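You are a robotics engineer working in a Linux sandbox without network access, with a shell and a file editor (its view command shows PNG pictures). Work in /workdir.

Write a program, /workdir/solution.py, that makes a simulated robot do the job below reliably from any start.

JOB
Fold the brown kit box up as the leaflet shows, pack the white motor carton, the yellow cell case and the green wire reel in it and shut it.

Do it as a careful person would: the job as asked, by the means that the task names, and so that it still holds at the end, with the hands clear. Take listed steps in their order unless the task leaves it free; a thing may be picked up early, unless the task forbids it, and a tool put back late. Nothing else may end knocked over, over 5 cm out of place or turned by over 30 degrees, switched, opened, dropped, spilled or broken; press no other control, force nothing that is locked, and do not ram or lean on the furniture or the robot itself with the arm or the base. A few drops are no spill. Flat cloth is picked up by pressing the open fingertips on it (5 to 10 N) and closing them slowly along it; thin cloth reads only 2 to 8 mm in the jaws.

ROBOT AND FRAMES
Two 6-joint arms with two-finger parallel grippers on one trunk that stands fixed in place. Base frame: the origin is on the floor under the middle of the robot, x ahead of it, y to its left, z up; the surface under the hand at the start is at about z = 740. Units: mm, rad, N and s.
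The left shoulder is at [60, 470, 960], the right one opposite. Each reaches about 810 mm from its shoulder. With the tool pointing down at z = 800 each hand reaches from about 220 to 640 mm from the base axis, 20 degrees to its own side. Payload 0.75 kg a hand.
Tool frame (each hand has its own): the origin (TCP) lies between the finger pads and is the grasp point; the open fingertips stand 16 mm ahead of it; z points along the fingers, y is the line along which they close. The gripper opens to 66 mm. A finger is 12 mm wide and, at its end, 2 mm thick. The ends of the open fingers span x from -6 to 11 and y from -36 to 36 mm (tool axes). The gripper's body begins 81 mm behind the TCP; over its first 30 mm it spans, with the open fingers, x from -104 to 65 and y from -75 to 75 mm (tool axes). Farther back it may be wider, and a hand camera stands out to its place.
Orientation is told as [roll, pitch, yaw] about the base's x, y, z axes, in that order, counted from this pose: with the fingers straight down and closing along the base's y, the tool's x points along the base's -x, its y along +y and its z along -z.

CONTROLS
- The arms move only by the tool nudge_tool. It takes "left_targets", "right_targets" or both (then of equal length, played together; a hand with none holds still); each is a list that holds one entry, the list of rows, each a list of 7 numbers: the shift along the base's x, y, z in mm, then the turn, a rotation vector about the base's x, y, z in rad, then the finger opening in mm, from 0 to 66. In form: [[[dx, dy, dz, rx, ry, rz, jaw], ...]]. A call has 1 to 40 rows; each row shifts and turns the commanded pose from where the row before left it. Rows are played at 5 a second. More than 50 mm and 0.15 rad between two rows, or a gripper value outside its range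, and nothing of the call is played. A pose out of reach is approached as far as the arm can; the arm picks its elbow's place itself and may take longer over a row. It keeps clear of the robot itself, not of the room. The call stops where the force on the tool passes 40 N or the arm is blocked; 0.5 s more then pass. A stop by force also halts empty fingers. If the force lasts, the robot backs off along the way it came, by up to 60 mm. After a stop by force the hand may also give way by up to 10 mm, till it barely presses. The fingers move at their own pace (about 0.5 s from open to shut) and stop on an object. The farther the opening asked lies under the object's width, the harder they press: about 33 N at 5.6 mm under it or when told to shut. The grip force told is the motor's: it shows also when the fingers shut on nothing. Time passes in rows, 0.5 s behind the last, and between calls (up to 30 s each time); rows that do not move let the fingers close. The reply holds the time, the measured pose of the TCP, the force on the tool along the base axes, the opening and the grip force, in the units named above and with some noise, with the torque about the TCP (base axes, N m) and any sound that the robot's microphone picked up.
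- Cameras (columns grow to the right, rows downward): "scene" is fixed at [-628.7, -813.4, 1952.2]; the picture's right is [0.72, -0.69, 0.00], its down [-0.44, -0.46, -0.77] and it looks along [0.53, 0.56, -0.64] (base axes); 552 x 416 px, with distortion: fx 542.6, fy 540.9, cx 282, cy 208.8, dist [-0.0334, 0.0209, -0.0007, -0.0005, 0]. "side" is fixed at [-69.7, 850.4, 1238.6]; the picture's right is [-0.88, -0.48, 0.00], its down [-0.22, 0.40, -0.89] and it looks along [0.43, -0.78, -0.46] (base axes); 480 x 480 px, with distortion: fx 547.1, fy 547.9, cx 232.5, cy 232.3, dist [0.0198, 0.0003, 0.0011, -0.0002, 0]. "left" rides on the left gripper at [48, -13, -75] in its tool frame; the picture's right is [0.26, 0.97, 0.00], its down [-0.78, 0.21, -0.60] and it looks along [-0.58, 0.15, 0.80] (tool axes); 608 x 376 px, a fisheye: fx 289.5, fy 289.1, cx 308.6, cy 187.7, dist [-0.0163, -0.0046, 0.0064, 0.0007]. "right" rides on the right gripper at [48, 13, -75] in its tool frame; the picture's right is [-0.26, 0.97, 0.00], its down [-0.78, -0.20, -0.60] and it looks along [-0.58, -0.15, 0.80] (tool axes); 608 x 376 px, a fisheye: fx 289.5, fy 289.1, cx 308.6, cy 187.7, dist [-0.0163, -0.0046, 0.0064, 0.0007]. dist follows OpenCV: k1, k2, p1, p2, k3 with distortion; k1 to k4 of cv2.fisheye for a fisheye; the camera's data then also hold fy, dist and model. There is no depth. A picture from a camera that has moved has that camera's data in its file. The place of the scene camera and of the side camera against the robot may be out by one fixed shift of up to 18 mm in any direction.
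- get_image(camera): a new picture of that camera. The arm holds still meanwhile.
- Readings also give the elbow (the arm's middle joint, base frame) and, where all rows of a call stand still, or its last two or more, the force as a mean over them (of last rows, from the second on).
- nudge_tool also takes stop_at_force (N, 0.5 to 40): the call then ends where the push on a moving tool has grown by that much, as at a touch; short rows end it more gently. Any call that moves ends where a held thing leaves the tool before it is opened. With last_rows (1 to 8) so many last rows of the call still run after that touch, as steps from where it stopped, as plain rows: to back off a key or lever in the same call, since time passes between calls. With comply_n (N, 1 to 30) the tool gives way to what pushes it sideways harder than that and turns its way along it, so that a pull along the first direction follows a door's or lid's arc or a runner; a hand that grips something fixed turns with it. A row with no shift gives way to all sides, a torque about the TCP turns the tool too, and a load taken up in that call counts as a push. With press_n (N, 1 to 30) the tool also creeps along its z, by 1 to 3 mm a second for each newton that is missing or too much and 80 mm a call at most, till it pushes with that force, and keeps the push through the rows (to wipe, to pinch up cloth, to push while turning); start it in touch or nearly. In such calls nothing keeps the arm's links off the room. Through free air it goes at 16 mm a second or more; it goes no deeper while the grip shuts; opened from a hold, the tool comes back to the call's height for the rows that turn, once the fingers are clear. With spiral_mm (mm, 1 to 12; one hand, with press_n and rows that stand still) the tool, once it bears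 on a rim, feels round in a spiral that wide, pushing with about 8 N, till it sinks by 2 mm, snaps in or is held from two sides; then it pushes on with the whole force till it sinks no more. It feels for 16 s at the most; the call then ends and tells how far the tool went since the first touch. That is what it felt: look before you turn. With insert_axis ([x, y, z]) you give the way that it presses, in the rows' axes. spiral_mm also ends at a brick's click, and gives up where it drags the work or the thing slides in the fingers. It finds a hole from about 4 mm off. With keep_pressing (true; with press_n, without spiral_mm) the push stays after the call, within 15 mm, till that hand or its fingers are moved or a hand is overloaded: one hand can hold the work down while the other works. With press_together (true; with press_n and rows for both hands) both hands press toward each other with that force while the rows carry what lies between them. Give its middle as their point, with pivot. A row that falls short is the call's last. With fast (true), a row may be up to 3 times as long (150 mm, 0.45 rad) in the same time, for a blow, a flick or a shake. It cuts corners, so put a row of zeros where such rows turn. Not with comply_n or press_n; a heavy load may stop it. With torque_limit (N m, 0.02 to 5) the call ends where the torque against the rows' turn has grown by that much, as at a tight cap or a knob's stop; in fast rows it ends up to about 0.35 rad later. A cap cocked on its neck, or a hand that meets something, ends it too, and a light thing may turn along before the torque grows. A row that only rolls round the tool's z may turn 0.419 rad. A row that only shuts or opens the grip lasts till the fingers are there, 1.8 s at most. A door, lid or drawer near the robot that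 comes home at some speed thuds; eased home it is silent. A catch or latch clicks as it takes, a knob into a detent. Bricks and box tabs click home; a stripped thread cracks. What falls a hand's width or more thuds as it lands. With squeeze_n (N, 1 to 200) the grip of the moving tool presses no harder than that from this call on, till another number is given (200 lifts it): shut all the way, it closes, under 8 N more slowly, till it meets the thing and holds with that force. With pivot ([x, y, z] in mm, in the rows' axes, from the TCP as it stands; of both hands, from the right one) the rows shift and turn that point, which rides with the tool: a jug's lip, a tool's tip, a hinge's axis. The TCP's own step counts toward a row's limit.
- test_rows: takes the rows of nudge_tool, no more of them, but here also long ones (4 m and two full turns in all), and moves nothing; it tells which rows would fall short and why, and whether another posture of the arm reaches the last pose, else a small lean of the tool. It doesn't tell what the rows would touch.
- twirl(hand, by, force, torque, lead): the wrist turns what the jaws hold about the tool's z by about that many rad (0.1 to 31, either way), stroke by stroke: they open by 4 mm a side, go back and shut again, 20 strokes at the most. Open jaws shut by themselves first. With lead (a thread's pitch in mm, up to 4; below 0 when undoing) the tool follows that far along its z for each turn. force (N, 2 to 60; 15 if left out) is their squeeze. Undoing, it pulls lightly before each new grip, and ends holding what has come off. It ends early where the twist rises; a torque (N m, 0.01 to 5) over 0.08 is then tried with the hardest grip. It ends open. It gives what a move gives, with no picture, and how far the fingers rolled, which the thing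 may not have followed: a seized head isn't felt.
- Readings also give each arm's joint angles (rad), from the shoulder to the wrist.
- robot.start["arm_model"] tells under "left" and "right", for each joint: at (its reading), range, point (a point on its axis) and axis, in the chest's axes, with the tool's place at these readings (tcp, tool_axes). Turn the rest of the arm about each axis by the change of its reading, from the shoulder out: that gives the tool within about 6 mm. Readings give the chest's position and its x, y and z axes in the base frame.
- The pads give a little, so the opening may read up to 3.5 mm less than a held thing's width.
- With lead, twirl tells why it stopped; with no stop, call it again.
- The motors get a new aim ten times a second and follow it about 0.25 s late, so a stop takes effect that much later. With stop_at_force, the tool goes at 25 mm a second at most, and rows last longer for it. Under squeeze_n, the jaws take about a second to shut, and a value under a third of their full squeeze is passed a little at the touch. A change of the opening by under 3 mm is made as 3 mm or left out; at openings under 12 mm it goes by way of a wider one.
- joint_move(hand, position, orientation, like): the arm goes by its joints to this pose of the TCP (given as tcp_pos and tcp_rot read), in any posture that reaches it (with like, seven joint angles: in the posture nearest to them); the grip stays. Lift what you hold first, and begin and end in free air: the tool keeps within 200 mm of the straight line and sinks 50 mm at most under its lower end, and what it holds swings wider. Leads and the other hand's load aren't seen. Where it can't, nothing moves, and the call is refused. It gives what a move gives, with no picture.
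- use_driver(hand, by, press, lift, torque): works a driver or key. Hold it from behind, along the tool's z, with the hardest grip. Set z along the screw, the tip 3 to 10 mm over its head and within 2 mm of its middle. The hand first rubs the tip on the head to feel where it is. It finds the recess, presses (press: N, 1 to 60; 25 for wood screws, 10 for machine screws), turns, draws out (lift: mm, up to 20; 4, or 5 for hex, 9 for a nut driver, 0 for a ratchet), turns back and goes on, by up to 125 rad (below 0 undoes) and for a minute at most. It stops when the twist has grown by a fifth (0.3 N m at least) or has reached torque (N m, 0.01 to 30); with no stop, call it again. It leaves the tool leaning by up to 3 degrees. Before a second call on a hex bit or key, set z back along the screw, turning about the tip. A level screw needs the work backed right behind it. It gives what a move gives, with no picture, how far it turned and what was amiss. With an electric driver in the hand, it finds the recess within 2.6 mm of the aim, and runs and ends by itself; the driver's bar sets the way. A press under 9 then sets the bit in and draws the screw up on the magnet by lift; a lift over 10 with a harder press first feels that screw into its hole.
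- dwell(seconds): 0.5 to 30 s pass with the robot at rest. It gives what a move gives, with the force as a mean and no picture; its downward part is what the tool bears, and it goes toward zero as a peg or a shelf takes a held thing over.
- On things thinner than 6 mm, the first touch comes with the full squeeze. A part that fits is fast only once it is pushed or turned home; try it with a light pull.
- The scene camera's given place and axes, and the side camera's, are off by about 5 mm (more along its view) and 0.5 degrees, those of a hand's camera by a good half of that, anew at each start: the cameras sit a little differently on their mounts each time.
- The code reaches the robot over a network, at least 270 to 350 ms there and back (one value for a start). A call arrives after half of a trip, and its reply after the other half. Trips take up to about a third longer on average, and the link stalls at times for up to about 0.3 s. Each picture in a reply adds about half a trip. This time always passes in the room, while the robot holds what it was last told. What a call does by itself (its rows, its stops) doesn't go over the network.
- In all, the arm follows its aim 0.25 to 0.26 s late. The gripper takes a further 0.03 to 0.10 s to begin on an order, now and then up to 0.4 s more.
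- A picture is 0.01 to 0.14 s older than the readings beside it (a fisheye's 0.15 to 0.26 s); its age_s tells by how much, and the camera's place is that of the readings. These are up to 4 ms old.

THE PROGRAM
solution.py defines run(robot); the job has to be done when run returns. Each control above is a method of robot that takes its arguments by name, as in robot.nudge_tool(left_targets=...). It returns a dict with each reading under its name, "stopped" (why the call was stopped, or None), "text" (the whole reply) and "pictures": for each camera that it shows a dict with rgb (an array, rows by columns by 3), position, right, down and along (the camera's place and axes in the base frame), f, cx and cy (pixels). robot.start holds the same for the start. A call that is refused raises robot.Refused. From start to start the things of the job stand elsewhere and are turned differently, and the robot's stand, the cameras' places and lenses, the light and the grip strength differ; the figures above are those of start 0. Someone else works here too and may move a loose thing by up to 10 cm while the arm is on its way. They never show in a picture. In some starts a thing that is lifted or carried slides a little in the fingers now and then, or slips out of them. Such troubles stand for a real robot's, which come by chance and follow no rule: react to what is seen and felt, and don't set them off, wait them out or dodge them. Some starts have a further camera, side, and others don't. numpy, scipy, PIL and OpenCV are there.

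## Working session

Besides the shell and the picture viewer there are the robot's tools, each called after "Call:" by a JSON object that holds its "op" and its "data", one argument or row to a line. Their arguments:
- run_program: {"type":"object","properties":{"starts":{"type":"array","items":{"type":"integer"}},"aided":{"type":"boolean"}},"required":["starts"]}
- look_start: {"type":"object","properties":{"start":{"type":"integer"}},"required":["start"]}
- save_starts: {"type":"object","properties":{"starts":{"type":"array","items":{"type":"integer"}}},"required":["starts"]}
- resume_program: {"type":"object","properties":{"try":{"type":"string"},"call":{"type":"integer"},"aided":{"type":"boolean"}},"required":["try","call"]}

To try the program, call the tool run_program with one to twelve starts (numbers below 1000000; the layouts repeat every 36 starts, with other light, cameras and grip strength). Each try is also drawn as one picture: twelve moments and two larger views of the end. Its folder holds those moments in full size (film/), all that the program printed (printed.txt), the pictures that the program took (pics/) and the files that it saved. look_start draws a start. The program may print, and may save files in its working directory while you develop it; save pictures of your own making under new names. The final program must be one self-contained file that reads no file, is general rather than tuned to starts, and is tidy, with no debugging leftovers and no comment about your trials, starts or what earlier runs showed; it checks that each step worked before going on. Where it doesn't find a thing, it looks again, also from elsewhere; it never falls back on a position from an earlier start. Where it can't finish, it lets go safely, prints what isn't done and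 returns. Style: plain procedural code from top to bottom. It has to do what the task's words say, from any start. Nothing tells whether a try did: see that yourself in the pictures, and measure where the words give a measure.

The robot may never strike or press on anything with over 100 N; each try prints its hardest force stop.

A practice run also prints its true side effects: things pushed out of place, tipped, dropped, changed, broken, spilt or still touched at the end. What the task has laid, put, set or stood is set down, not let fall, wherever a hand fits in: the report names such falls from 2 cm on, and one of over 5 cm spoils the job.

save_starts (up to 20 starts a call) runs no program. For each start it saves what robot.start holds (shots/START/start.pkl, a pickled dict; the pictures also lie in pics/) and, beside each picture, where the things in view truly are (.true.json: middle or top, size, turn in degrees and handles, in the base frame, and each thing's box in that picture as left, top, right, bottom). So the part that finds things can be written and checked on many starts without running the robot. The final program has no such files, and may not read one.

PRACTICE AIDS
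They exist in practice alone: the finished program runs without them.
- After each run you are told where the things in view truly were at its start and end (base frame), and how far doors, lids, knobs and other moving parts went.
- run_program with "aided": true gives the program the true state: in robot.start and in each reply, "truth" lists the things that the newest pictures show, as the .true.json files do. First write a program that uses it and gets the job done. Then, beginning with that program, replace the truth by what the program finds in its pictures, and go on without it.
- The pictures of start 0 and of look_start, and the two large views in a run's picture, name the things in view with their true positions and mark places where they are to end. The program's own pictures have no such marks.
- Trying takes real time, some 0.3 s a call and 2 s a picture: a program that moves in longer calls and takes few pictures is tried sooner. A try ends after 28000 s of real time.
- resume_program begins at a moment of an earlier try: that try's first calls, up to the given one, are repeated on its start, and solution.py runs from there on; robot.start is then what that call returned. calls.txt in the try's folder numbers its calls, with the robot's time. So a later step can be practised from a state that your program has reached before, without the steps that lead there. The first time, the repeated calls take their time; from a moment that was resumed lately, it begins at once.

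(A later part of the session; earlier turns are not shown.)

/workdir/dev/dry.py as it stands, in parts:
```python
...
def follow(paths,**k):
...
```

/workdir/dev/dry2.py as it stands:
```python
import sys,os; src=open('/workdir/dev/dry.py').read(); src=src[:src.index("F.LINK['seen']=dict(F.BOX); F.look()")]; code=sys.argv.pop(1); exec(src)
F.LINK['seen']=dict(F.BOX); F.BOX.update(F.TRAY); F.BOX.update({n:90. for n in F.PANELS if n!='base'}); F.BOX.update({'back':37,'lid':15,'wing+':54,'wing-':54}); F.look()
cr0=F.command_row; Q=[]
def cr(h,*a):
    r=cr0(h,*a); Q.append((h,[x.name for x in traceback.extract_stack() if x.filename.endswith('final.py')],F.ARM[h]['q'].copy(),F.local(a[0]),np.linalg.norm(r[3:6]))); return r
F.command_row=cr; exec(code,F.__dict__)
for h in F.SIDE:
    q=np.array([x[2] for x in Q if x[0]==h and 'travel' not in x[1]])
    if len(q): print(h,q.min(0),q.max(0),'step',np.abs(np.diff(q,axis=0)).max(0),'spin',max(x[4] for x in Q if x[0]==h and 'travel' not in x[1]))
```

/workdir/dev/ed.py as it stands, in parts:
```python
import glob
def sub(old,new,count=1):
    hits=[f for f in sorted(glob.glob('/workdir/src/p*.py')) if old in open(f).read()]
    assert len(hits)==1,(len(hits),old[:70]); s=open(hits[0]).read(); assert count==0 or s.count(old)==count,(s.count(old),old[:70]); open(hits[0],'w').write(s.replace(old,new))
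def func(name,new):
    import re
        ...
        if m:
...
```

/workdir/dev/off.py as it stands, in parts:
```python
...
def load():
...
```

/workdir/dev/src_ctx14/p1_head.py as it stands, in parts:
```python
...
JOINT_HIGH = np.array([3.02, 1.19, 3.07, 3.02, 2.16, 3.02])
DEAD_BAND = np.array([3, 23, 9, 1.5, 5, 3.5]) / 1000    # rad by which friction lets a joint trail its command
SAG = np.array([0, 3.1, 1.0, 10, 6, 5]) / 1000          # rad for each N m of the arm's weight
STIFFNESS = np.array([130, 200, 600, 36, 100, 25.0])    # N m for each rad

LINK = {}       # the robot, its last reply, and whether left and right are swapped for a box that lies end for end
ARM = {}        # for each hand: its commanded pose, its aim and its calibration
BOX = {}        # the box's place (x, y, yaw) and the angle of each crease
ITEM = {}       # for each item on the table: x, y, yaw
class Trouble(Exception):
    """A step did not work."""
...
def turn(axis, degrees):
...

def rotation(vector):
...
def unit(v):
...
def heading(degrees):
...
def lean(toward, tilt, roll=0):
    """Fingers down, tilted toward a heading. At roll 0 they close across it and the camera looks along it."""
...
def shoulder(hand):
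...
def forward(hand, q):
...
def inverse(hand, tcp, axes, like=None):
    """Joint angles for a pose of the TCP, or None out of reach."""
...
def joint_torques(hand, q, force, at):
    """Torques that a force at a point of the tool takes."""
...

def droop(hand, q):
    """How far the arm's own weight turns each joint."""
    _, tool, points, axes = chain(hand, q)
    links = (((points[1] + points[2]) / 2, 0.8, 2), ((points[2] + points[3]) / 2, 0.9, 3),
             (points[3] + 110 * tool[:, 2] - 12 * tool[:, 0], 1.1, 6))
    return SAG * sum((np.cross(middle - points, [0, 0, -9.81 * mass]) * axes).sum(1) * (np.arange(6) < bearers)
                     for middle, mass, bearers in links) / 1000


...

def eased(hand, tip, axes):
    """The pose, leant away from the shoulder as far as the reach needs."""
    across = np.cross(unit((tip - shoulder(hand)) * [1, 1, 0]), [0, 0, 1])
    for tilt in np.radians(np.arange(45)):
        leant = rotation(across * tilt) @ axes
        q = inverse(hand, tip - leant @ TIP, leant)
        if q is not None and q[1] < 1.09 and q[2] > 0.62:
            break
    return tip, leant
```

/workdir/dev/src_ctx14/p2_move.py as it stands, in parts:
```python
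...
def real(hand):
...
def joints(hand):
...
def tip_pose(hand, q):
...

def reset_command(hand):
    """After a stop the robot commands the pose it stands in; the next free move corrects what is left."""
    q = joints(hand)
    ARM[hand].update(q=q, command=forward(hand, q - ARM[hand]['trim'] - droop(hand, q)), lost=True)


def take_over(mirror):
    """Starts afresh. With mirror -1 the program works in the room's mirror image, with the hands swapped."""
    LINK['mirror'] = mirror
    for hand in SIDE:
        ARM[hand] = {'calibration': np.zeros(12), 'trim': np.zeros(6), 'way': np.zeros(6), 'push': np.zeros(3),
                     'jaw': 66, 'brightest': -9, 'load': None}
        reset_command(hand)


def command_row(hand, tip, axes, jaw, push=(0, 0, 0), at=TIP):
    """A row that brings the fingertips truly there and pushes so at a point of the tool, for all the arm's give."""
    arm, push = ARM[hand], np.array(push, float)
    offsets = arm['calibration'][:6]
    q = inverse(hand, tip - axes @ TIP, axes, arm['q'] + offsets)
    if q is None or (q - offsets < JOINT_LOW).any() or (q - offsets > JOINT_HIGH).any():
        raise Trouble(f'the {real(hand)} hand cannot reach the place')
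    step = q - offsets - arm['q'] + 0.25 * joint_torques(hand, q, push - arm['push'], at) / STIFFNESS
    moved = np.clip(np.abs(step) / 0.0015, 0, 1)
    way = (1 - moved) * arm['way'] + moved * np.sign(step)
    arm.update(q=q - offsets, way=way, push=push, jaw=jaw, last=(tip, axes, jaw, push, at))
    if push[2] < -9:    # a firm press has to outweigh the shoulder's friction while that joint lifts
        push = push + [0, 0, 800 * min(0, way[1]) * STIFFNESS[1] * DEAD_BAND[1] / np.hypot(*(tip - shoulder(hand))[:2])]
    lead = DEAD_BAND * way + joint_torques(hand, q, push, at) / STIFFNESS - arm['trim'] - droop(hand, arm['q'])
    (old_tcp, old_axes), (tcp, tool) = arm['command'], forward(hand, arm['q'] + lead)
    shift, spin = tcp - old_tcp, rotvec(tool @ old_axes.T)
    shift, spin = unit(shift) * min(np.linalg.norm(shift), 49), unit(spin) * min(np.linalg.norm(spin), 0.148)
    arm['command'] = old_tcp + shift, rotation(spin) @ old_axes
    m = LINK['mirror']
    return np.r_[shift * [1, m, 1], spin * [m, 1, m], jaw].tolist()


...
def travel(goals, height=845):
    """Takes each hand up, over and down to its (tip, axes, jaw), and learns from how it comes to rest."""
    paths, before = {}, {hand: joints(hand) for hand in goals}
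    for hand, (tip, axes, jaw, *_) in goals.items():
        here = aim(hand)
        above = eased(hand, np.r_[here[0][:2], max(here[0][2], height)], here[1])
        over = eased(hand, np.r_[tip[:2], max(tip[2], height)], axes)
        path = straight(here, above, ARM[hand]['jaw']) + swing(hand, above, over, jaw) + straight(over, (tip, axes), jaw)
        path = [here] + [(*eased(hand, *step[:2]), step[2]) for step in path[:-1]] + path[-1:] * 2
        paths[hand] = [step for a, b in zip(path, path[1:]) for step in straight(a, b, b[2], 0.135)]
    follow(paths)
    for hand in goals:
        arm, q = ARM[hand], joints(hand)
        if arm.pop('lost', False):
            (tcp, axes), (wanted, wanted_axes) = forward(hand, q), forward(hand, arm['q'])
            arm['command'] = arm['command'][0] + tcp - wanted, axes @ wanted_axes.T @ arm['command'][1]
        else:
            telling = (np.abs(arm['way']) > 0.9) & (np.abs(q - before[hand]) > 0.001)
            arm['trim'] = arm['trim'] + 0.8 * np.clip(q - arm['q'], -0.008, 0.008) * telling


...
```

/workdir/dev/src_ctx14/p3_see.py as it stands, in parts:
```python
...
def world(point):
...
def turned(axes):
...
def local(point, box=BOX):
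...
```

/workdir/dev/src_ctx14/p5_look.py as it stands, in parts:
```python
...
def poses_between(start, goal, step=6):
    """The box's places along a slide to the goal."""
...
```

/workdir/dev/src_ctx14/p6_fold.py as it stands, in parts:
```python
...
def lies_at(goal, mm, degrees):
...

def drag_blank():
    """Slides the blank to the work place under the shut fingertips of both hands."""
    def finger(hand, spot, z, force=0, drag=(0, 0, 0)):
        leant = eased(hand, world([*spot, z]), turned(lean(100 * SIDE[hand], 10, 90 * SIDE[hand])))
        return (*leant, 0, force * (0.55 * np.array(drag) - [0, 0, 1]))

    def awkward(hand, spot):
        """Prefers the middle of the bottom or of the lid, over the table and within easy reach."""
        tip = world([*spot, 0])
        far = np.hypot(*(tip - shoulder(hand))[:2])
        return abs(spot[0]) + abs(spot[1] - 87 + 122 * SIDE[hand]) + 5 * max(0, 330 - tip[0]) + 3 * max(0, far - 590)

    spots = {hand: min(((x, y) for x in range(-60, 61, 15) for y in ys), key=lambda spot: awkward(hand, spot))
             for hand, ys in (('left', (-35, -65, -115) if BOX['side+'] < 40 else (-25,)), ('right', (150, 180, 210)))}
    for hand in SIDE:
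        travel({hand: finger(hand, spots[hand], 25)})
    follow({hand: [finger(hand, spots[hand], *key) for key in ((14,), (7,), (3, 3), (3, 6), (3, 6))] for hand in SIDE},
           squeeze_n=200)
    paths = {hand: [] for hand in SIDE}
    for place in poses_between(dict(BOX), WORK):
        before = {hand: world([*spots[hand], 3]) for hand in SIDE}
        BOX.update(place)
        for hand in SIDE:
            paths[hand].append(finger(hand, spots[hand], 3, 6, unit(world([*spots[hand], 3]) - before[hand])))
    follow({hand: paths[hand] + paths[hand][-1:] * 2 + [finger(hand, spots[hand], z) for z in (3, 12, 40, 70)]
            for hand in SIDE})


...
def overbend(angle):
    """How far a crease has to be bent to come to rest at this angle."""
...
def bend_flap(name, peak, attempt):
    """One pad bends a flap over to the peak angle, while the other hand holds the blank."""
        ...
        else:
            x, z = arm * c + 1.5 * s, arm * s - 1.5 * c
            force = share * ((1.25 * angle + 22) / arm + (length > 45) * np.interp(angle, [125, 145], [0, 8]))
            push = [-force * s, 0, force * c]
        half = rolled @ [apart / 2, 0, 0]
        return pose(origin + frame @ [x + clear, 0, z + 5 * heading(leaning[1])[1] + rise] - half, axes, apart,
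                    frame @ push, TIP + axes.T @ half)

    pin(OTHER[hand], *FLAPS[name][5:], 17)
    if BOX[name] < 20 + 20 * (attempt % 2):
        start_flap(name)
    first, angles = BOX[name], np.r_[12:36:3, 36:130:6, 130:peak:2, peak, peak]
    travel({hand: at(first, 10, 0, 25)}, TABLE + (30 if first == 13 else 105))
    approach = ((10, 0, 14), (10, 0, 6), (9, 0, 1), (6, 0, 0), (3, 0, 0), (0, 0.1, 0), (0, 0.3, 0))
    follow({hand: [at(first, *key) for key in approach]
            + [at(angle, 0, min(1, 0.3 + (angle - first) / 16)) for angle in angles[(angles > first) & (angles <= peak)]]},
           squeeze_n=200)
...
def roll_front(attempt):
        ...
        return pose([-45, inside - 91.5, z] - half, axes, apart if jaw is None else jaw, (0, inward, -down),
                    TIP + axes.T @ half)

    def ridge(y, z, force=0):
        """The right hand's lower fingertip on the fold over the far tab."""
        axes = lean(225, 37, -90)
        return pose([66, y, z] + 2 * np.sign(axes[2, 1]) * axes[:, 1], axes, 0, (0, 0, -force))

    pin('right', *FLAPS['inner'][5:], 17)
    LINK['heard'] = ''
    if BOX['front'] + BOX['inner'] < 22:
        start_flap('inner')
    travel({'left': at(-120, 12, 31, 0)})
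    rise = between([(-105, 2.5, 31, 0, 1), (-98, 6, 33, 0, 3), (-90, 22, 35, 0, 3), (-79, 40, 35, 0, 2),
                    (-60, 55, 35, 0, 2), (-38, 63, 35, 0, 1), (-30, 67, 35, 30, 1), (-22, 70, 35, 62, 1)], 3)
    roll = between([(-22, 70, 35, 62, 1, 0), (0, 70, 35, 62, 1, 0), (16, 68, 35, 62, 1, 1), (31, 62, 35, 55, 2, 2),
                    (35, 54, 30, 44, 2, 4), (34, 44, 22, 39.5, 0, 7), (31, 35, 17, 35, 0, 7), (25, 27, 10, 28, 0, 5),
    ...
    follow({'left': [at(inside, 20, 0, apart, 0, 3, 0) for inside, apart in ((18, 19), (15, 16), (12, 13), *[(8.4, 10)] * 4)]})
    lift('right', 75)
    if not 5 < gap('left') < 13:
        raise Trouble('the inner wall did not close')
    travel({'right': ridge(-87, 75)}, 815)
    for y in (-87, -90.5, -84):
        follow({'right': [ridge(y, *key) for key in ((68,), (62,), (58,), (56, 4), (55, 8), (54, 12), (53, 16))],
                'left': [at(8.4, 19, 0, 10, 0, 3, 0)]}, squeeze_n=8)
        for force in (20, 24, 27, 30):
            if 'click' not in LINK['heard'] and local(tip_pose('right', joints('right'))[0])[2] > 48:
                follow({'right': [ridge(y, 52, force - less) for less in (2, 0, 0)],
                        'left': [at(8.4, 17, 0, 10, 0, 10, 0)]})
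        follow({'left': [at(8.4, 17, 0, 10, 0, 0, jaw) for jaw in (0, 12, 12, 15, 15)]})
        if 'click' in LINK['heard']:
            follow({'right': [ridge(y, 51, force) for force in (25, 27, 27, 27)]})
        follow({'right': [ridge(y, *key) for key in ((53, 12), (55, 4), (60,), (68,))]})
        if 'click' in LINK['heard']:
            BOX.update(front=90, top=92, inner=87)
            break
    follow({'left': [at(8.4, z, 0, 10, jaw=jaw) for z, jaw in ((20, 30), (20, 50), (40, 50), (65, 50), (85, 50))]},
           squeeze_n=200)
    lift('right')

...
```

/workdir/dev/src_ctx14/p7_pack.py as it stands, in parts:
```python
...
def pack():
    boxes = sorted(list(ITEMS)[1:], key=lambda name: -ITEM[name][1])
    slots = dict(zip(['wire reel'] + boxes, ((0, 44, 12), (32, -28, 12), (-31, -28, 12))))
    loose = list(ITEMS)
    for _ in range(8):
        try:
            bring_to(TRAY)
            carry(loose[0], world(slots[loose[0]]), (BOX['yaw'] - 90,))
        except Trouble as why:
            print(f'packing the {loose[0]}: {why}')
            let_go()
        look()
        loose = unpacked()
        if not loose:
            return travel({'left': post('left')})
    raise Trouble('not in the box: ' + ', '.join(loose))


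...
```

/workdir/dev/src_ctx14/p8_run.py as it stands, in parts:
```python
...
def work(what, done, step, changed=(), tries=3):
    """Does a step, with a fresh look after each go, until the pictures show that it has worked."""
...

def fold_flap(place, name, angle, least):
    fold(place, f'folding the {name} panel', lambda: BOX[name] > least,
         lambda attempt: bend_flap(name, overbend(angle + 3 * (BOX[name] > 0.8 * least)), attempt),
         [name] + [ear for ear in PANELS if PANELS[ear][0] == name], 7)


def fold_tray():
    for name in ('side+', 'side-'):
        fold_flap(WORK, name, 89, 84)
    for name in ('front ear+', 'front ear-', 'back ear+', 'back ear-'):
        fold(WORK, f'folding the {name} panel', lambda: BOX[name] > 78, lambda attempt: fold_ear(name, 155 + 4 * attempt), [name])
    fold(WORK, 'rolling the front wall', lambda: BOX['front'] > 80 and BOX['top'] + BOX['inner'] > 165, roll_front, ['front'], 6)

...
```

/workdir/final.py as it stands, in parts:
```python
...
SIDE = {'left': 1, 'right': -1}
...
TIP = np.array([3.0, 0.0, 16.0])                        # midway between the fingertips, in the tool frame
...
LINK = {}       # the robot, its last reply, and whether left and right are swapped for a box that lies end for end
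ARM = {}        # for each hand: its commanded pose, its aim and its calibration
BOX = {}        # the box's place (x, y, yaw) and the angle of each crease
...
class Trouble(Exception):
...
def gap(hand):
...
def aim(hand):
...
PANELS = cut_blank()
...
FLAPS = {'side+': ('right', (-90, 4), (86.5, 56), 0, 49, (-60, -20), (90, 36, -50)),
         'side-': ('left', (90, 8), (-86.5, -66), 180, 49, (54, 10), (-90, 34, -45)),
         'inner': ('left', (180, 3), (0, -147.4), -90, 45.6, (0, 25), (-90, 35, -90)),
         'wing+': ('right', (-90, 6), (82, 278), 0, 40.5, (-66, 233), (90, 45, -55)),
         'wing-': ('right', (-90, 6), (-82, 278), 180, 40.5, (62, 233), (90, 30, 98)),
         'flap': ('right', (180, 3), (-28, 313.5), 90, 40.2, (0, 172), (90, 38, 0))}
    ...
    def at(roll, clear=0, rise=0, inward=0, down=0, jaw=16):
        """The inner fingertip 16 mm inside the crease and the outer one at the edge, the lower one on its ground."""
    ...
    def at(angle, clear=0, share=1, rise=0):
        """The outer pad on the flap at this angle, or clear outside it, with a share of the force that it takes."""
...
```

View /workdir/m.png

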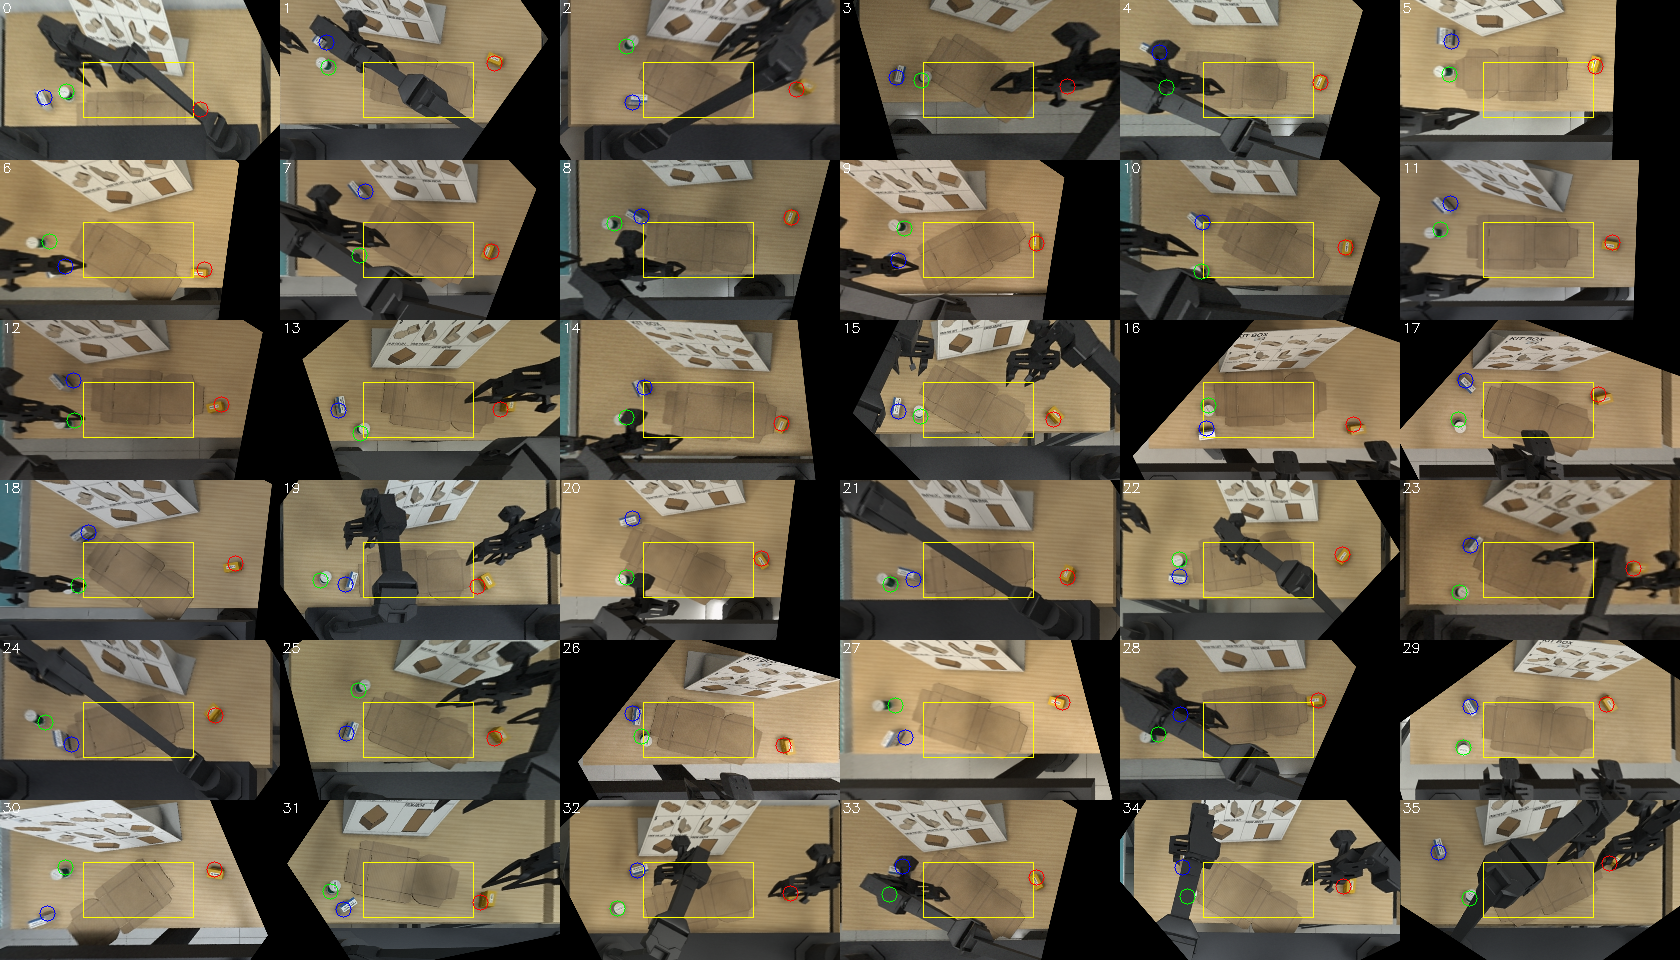

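```bash
cd /workdir/dev; cat > e1.py <<'P'
from ed import *
sub('''DEAD_BAND = np.array([3, 23, 9, 1.5, 5, 3.5]) / 1000    # rad by which friction lets a joint trail its command
SAG = np.array([0, 3.1, 1.0, 10, 6, 5]) / 1000          # rad for each N m of the arm's weight
STIFFNESS = np.array([130, 200, 600, 36, 100, 25.0])    # N m for each rad
''','''STIFFNESS = np.array([130, 200, 600, 36, 100, 25.0])    # N m for each rad
SAG = np.array([0, 3, 1.55, 12.8, 8.1, 60]) / 1000      # rad for each N m of the arm's weight
DEAD_BAND = np.array([2.4, 7.6, 6.3, 1.75, 3.7, 3.4]) / 1000    # rad by which friction lets a joint trail its command
LOADED_BAND = np.array([0, 1.48, 0.17, 0, 0, 0]) / 1000         # and so much more for each N m that it bears
''')
sub('''def droop(hand, q):
    """How far the arm's own weight turns each joint."""''','''def weight(hand, q):
    """The torque of the arm's own weight on each joint."""''')
sub('''    return SAG * sum((np.cross(middle - points, [0, 0, -9.81 * mass]) * axes).sum(1) * (np.arange(6) < bearers)
                     for middle, mass, bearers in links) / 1000''','''    return sum((np.cross(middle - points, [0, 0, -9.81 * mass]) * axes).sum(1) * (np.arange(6) < bearers)
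               for middle, mass, bearers in links) / 1000''')
func('reset_command','''
def reset_command(hand):
    """After a stop the robot commands the pose it stands in; the next free moves correct what is left."""
    q = joints(hand)
    ARM[hand].update(q=q, command=forward(hand, q - 0.85 * SAG * weight(hand, q)), rests=0)
''')
sub("""np.zeros(12), 'trim': np.zeros(6), 'way': np.zeros(6), 'push': np.zeros(3),
                     'jaw': 66,""","""np.zeros(12), 'way': np.zeros(6), 'push': np.zeros(3), 'jaw': 66,
                    """)
sub('''    if push[2] < -9:    # a firm press has to outweigh the shoulder's friction while that joint lifts
        push = push + [0, 0, 800 * min(0, way[1]) * STIFFNESS[1] * DEAD_BAND[1] / np.hypot(*(tip - shoulder(hand))[:2])]
    lead = DEAD_BAND * way + joint_torques(hand, q, push, at) / STIFFNESS - arm['trim'] - droop(hand, arm['q'])
''','''    own = weight(hand, q)
    band = DEAD_BAND + LOADED_BAND * np.abs(own - joint_torques(hand, q, push, at))
    if push[2] < -7:    # a firm press has to outweigh the shoulder's friction while that joint lifts
        push = push + [0, 0, 800 * min(0, way[1]) * STIFFNESS[1] * band[1] / np.hypot(*(tip - shoulder(hand))[:2])]
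    lead = band * way + joint_torques(hand, q, push, at) / STIFFNESS - SAG * own
''')
sub('''        if arm.pop('lost', False):
            (tcp, axes), (wanted, wanted_axes) = forward(hand, q), forward(hand, arm['q'])
            arm['command'] = arm['command'][0] + tcp - wanted, axes @ wanted_axes.T @ arm['command'][1]
        else:
            telling = (np.abs(arm['way']) > 0.9) & (np.abs(q - before[hand]) > 0.001)
            arm['trim'] = arm['trim'] + 0.8 * np.clip(q - arm['q'], -0.008, 0.008) * telling
''','''        arm['rests'] += 1
        error = q - arm['q']
        if arm['rests'] > 1:
            telling = (np.abs(arm['way']) > 0.9) & (np.abs(q - before[hand]) > 0.001)
            error = np.clip(error * telling * max(0.25, 1 / arm['rests']), -0.015 / arm['rests'] ** 0.5, 0.015 / arm['rests'] ** 0.5)
        (tcp, axes), (wanted, wanted_axes) = forward(hand, arm['q'] + error), forward(hand, arm['q'])
        arm['command'] = arm['command'][0] + tcp - wanted, axes @ wanted_axes.T @ arm['command'][1]
''')
sub('''            error = np.clip(error * telling * max(0.25, 1 / arm['rests']), -0.015 / arm['rests'] ** 0.5, 0.015 / arm['rests'] ** 0.5)
''','''            error = np.clip(error, -0.02, 0.02) * telling / min(arm['rests'], 4)
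''')
sub("*FLAPS[name][5:], 17)","*FLAPS[name][5:], 20)")
sub("*FLAPS['inner'][5:], 17)","*FLAPS['inner'][5:], 20)")
sub("for force in (20, 24, 27, 30):","for force in (22, 25, 28, 31):")
P
python e1.py; grep -n "droop\|trim" ../src/*.py dry.py dry2.py mock.py; cat dry.py | head -50
```

```text
"""kinematic dry run of the folding and packing steps with a perfect look: python dev/dry.py [dx dy dyaw]"""
import sys,os; sys.path.insert(0,'/workdir/dev')
import numpy as np, off, cam, mock, coll
F=off.load(); os.makedirs('/tmp/mock',exist_ok=True); os.chdir('/tmp/mock')
d=[float(a) for a in sys.argv[1:4]] or [0,0,0]; s=int(sys.argv[4]) if len(sys.argv)>4 else 14
st=cam.start(s); T=cam.truth(s); m=mock.Mock(st,[]); import traceback,builtins
def pr(*a): f=[x for x in traceback.extract_stack() if x.filename.endswith('final.py') and x.name not in('follow','travel','lift')]; builtins.print(f[-1].name,f[-1].lineno,*a[2:])
mock.print=pr
F.LINK.update(robot=m,reply=st,heard=''); F.take_over(1)
def gap(h):
    n=[x.name for x in traceback.extract_stack()]
    if 'start_flap' in n: return 55
    if 'check_hold' in n: return sys._getframe(1).f_locals['width']
    return 3 if 'fold_ear' in n else 9
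F.gap=gap
from scipy.spatial import cKDTree
CELLS=np.argwhere(F.PANEL_MAP[::4,::4]<255)*4; CP=F.PANEL_MAP[CELLS[:,0],CELLS[:,1]]; CX=np.c_[CELLS[:,::-1]-400.,np.zeros(len(CELLS))]; fol0=F.follow
def follow(paths,**k):
    n=max(len(p) for p in paths.values()); P={h:(paths[h]+paths[h][-1:]*n)[:n] if h in paths else [(*F.aim(h),F.ARM[h]['jaw'])]*n for h in F.SIDE}
    A,O=F.placed(F.BOX); tree=cKDTree(np.einsum('nij,nj->ni',A[CP],CX)+O[CP]); w=(99,); b=(99,); low=(99,); q2=0
    for i in range(n):
        C={h:coll.parts(h,P[h][i][0]-P[h][i][1]@F.TIP,P[h][i][1],P[h][i][2]) for h in F.SIDE}; w=min(w,coll.handgap(C['left'],C['right']))
        for h in paths:
            for part,v in C[h].items():
                if part[0]!='f': dd,j=tree.query(v); b=min(b,(dd.min(),h,part,list(F.PANELS)[CP[j[dd.argmin()]]])); low=min(low,(v[:,2].min()-740,h,part))
    out=[t%v for t,v,lim in (('aim hands %.0f %s %s',w,20),('box %.0f %s %s %s',b,10),('low %.0f %s %s',low,12)) if v[0]<lim] 
    if out: pr(0,0,out)
    return fol0(paths,**k)
F.follow=follow; st['left_gripper_force']=st['right_gripper_force']=10; m.start.update(st)
F.take_picture=lambda h:None; F.fit_box=lambda v,b,*a:(b,0,100,100); look0=F.look
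def look(*c):
    if F.BOX['front']>40: F.BOX.update(front=90,top=90,inner=90)
    if any(F.lies_at(p,1,1) for p in (F.WORK,F.LID_WORK,F.TRAY)):
        for k,v in zip(('x','y','yaw'),d): F.BOX[k]+=v
    F.travel({h:F.post(h) for h in F.SIDE})
F.look=look; F.find_item=lambda v,n,*a:(F.ITEM[n],2)
b=T['brown kit box']; F.BOX.update(dict.fromkeys(list(F.PANELS)[1:],0.),x=b['centre'][0],y=b['centre'][1],yaw=b['yaw'])
for n,k in {'wire reel':'green wire reel','motor carton':'white motor carton','cell case':'yellow cell case'}.items(): F.ITEM[n]=np.r_[T[k]['centre'][:2],T[k]['yaw']]
F.LINK['seen']=dict(F.BOX); F.look(); F.fold_tray(); F.crease_lid(); F.pack(); F.shut(); print('ok',m.n,'calls',round(m.t))
```

```bash
cd /workdir/dev; python - <<'P'
from ed import *
sub("for force in (25, 27, 27, 27)]","for force in (26, 28, 28, 28)]")
P
cat > sf2.py <<'P'
"""all start_flap attempts of runs: python sf2.py 093"""
import glob,pickle,sys,re; sys.path.insert(0,'/workdir/dev')
import off,numpy as np
F=off.load()
for d in sorted(glob.glob(f'/workdir/runs/{sys.argv[1]}_*')):
    rec=pickle.load(open(d+'/rec.pkl','rb')); print(d[14:]); line=None
    for i,x in enumerate(rec):
        if x['kind']=='move' and x['at'].startswith('start_flap') and not x['free']:
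            F.LINK['mirror']=x['st']['mirror']; F.ARM.update(x['st']['ARM']); F.BOX.update(x['st']['BOX']); F.LINK['reply']=x['r']; hand=x['hands'][0]; tip,ax=F.tip_pose(hand,F.joints(hand)); g=F.gap(hand)
            if line is None:
                name=min(F.FLAPS,key=lambda n:np.linalg.norm(F.local(tip)[:2]-F.FLAPS[n][2])); line=f'{x["n"]:4d} {name:6s} x{F.BOX["x"]:.0f}'; k=0
            _,_,crease,out,length=F.FLAPS[name][:5]; k+=1
            if k>2: continue
            fr=F.turn('z',out); c=(F.local(tip)-[*crease,0])@fr; a=ax[:,1]@F.turned(fr); a*=np.sign(a[0]); o=c+a*g/2; n=c-a*g/2
            line+=' | in %5.1f %4.1f out %5.1f %4.1f F %3.0f %3.0f g%2.0f'%(n[0],n[2],o[0]-length*(k==1),o[2],*(np.array(x['r'][F.real(hand)+'_force'])*[1,F.LINK['mirror'],1]@F.turned(fr))[::2],x['r'][F.real(hand)+'_gripper_force'])+(' STOP' if x['r']['stopped'] else '')
        if x['kind']=='look' and line:
            if len(sys.argv)<3 or re.search(sys.argv[2],line): print(line,'-> %.0f'%x['after'][name])
            line=None
P
python sf2.py 093
```

```text
093_start0
 108 side+  x401 | in -18.3  7.1 out  -1.8 -0.7 F  10   4 g 1 | in -10.4  2.5 out  39.4 23.9 F  18  15 g11 -> 93
 128 side-  x406 | in -17.0  6.9 out  -0.4 -0.5 F  11   7 g 1 | in -12.8  3.6 out  39.2 26.2 F  25   6 g10 -> 92
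 204 inner  x409 | in -18.2  6.6 out   0.3 -0.4 F  17   1 g 8 | in  -5.7  2.5 out  34.0 31.2 F  25  16 g10 -> 70
 288 wing+  x401 | in -20.9  5.7 out  -4.4 -0.7 F  10  -3 g 5 | in -20.9  2.6 out  17.4 18.7 F   9   6 g 0 -> 6
 303 wing+  x402 | in -21.9  6.1 out  -5.4 -0.6 F  10  -1 g 5 | in -22.3  3.3 out  16.4 19.5 F  10   9 g 0 -> 6
 318 wing+  x404 | in -18.8  5.2 out  -2.7 -1.0 F  12  -2 g 6 | in -20.6  2.6 out  18.1 18.7 F   9   9 g 0 -> 6
 333 wing+  x407 | in -19.6  6.0 out  -3.1 -0.5 F  13  -1 g 6 | in -20.5  2.7 out  18.5 18.7 F   8   7 g 0 -> 6
 355 wing+  x403 | in -20.4  6.6 out  -3.3 -0.2 F  12  -1 g 5 | in -21.1  2.8 out  17.9 18.8 F   9   9 g 0 -> 6
 370 wing+  x405 | in -20.6  5.8 out  -4.1 -0.8 F  10  -1 g 6 | in -21.4  2.7 out  17.6 18.8 F   9   8 g 0 -> 6
 385 wing+  x406 | in -20.2  5.9 out  -3.6 -0.6 F  13  -1 g 6 | in -22.0  3.0 out  16.8 18.8 F   8   8 g 0 -> 6
093_start12
  87 side+  x410 | in -21.1  1.1 out  -4.6 -6.5 F  11  -2 g 1 | in -16.8  2.1 out  35.2 24.2 F  14  16 g11 -> 92
 107 side-  x415 | in -17.2  5.2 out  -0.6 -1.9 F  28   8 g 0 | in -13.2  2.6 out  38.2 25.0 F  22   6 g 9 -> 92
 183 inner  x419 | in -18.2  5.1 out   0.3 -1.6 F  13   3 g 8 | in  -8.4  2.0 out  32.7 31.5 F  23  15 g 9 -> 90
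 220 wing+  x403 | in -17.2  1.9 out   0.1 -4.1 F  15   0 g 8 | in -14.3  2.4 out  31.8 22.9 F  21  19 g12 -> 76
 239 wing-  x401 | in -17.7  6.4 out  -0.5 -0.4 F   7   6 g 7 | in  -9.1  4.1 out  32.0 22.1 F  18   7 g 9 -> 75
 258 flap   x398 | in -18.6  6.0 out  -0.8 -0.1 F  16   4 g 8 | in -13.2  2.5 out  32.3 22.5 F  21  17 g11 -> 99
093_start5
 101 side+  x412 | in -20.8  3.9 out  -4.2 -3.7 F   9   1 g 0 | in -11.2  3.7 out  37.3 24.8 F  21  14 g 8 -> 92
 121 side-  x416 | in -15.7  7.7 out   1.0  0.8 F  15   6 g 0 | in  -7.4  3.9 out  41.8 25.7 F  24   8 g11 -> 93
 197 inner  x418 | in -19.4  6.7 out  -1.1 -0.2 F  15   2 g 7 | in  -9.2  3.4 out  31.6 32.9 F  23  14 g 8 -> 68
 262 wing+  x400 | in -21.8  3.7 out  -4.2 -2.9 F  11  -4 g 5 | in -11.0  3.4 out  29.8 21.2 F  18  13 g 8 -> 75
 281 wing-  x397 | in -16.8  7.5 out   0.1  0.6 F  16  10 g 6 | in  -8.8  3.5 out  33.4 22.1 F  21  11 g10 -> 76
 300 flap   x400 | in -18.5  5.6 out  -0.5 -0.3 F  17   6 g 8 | in -11.1  3.1 out  31.7 22.5 F  22  17 g12 -> 97
093_start7
  96 side+  x415 | in -15.7  1.8 out   0.9 -5.6 F  12  -1 g 0 | in -16.0  1.9 out  39.9 25.8 F  20  18 g13 -> 92
 116 side-  x417 | in -16.6  7.0 out  -0.0 -0.6 F   6   5 g 0 | in -11.0  3.2 out  40.8 25.8 F  17   6 g 9 -> 92
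 199 inner  x415 | in -20.2  7.1 out  -1.4  0.2 F  17  -0 g 9 | in  -8.2  4.9 out  31.0 33.2 F  25  13 g10 -> 97
 236 wing+  x405 | in -14.0  2.6 out   4.7 -3.5 F  16   2 g 9 | in -14.6  2.6 out  22.4 18.4 F   9  10 g 0 -> 6
 251 wing+  x408 | in  -9.3  3.0 out   9.5 -2.5 F  25   2 g12 | in -14.3  2.7 out  50.3 -1.7 F   0   7 g 9 STOP -> 6
 265 wing+  x409 | in -11.8  2.2 out   7.5 -3.4 F  26   3 g13 | in -17.1  2.6 out  42.5 -0.0 F  -7   2 g 1 STOP -> 6
 279 wing+  x410 | in -21.0  7.4 out  -4.4  0.9 F  15  -2 g 6 | in -10.4  2.7 out  29.5 20.1 F  21   9 g 9 -> 74
 298 wing-  x410 | in -17.1  7.2 out  -0.0 -0.1 F  23   4 g 6 | in -10.2  2.4 out  30.4 19.3 F  22   2 g 5 -> 12
 317 wing-  x414 | in -18.2  6.8 out  -1.4 -0.2 F  14   1 g 6 | in -12.0  3.8 out  28.6 20.8 F  19   2 g 6 -> 20
 356 wing-  x404 | in -20.9  8.1 out  -3.8  0.5 F  13   4 g 4 | in -14.0  3.6 out  26.0 20.2 F  19   4 g 7 -> 28
 388 wing-  x406 | in -24.0  7.1 out  -7.8 -0.8 F   2   2 g 4 | in -17.3  3.1 out  21.6 19.1 F  15   4 g 3 -> 34
```

```bash
cd /workdir/dev; cat > e1.py <<'P'
from ed import *
func('eased','''
def eased(hand, tip, axes):
    """The pose, leant away from the shoulder as far as the reach needs."""
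    across, strains = np.cross(unit((tip - shoulder(hand)) * [1, 1, 0]), [0, 0, 1]), []
    while len(strains) < 45 and 0 not in strains:
        leant = rotation(across * np.radians(len(strains))) @ axes
        q = inverse(hand, tip - leant @ TIP, leant)
        strains.append(9 if q is None else max(q[1] - 1.09, 0.62 - q[2], 0))
    return tip, rotation(across * np.radians(np.argmin(strains))) @ axes
''')
func('drag_blank','''
def drag_blank(goal):
    """Slides the blank to a place under the shut fingertips of both hands."""
    def finger(hand, spot, z, force=0, drag=(0, 0, 0)):
        leant = eased(hand, world([*spot, z]), turned(lean(100 * SIDE[hand], 10, 90 * SIDE[hand])))
        return (*leant, 0, force * (0.55 * np.array(drag) - [0, 0, 1]))

    def awkward(hand, spot):
        """Prefers the middle of the bottom or of the lid, over the table and within easy reach."""
        tip = world([*spot, 0])
        far = np.hypot(*(tip - shoulder(hand))[:2])
        return abs(spot[0]) + abs(spot[1] - 87 + 122 * SIDE[hand]) + 5 * max(0, 330 - tip[0]) + 3 * max(0, far - 590)

    spots = {hand: min(((x, y) for x in range(-60, 61, 15) for y in ys), key=lambda spot: awkward(hand, spot))
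             for hand, ys in (('left', (-35, -65, -115) if BOX['side+'] < 40 else (-25,)), ('right', (150, 180, 210)))}
    for hand in SIDE:
        travel({hand: finger(hand, spots[hand], 25)})
    follow({hand: [finger(hand, spots[hand], *key) for key in ((14,), (7,), (3, 3), (3, 7), (3, 7))] for hand in SIDE},
           squeeze_n=200)
    paths = {hand: [] for hand in SIDE}
    for place in poses_between(dict(BOX), goal):
        before = {hand: world([*spots[hand], 3]) for hand in SIDE}
        BOX.update(place)
        for hand in SIDE:
            paths[hand].append(finger(hand, spots[hand], 3, 7, unit(world([*spots[hand], 3]) - before[hand])))
    follow({hand: paths[hand] + paths[hand][-1:] * 2 + [finger(hand, spots[hand], z) for z in (3, 12, 40, 70)]
            for hand in SIDE})
''')
sub('''           squeeze_n=200)
    follow({hand: [at(roll, 0, 0, 10, down) for roll, down in ((-4.5, 8)''','''           squeeze_n=200)
    if local(tip_pose(hand, joints(hand))[0])[:2] @ heading(outward) > local(aim(hand)[0])[:2] @ heading(outward) + 5:
        raise Trouble(f'a finger is caught short of the {name} panel')
    follow({hand: [at(roll, 0, 0, 10, down) for roll, down in ((-4.5, 8)''')
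func('bring_to','''
def bring_to(place, within=14):
    work('sliding the box into place', lambda: lies_at(place, within, 4),
         lambda _: (slide_tray if BOX['front'] > 80 else drag_blank)(place), tries=7)
''')
func('fold_flap','''
def fold_flap(place, name, angle, least):
    def step(attempt):
        if attempt and name[-1] == '+' and BOX[name] < 20:  # the table's edge may have been in a finger's way
            bring_to({**place, 'x': place['x'] + 20 * (BOX['x'] < place['x'] + 10)}, 9)
        else:
            bring_to(place)
        bend_flap(name, overbend(angle + 3 * (BOX[name] > 0.8 * least)), attempt)

    ears = [ear for ear in PANELS if PANELS[ear][0] == name]
    work(f'folding the {name} panel', lambda: BOX[name] > least, step, [name] + ears, 8)
''')
P
python e1.py; python dry.py 2>&1 | tail -30; cat ../solution.py
```

```text
start_flap 898 ['aim hands 19 d405 wrist']
bend_flap 940 ['aim hands 19 d405 rail']
bend_flap 947 ['aim hands 20 d405 rail']
raise_lid 1064 ['aim hands 20 rail f-']
both 1231 ['box 3 right eye wing-']
both 1231 ['box 1 right eye wing-']
both 1231 ['box 3 right eye wing-']
both 1231 ['box 1 right eye wing-']
Traceback (most recent call last):
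  File "/workdir/dev/dry.py", line 39, in <module>
    F.LINK['seen']=dict(F.BOX); F.look(); F.fold_tray(); F.crease_lid(); F.pack(); F.shut(); print('ok',m.n,'calls',round(m.t))
                                                                                   ~~~~~~^^
  File "/workdir/final.py", line 1339, in shut
    work('shutting the lid', lambda: BOX['back'] > 80 and BOX['lid'] >= 86 and len(unpacked()) == len(ITEMS), step, ['back'], 7)
    ~~~~^^^^^^^^^^^^^^^^^^^^^^^^^^^^^^^^^^^^^^^^^^^^^^^^^^^^^^^^^^^^^^^^^^^^^^^^^^^^^^^^^^^^^^^^^^^^^^^^^^^^^^^^^^^^^^^^^^^^^^^^
  File "/workdir/final.py", line 1289, in work
    raise Trouble(f'{what} did not work')
final.Trouble: shutting the lid did not work
import sys; sys.path.insert(0,'/workdir/dev')
import harness
def run(robot): harness.go(robot,'')
```

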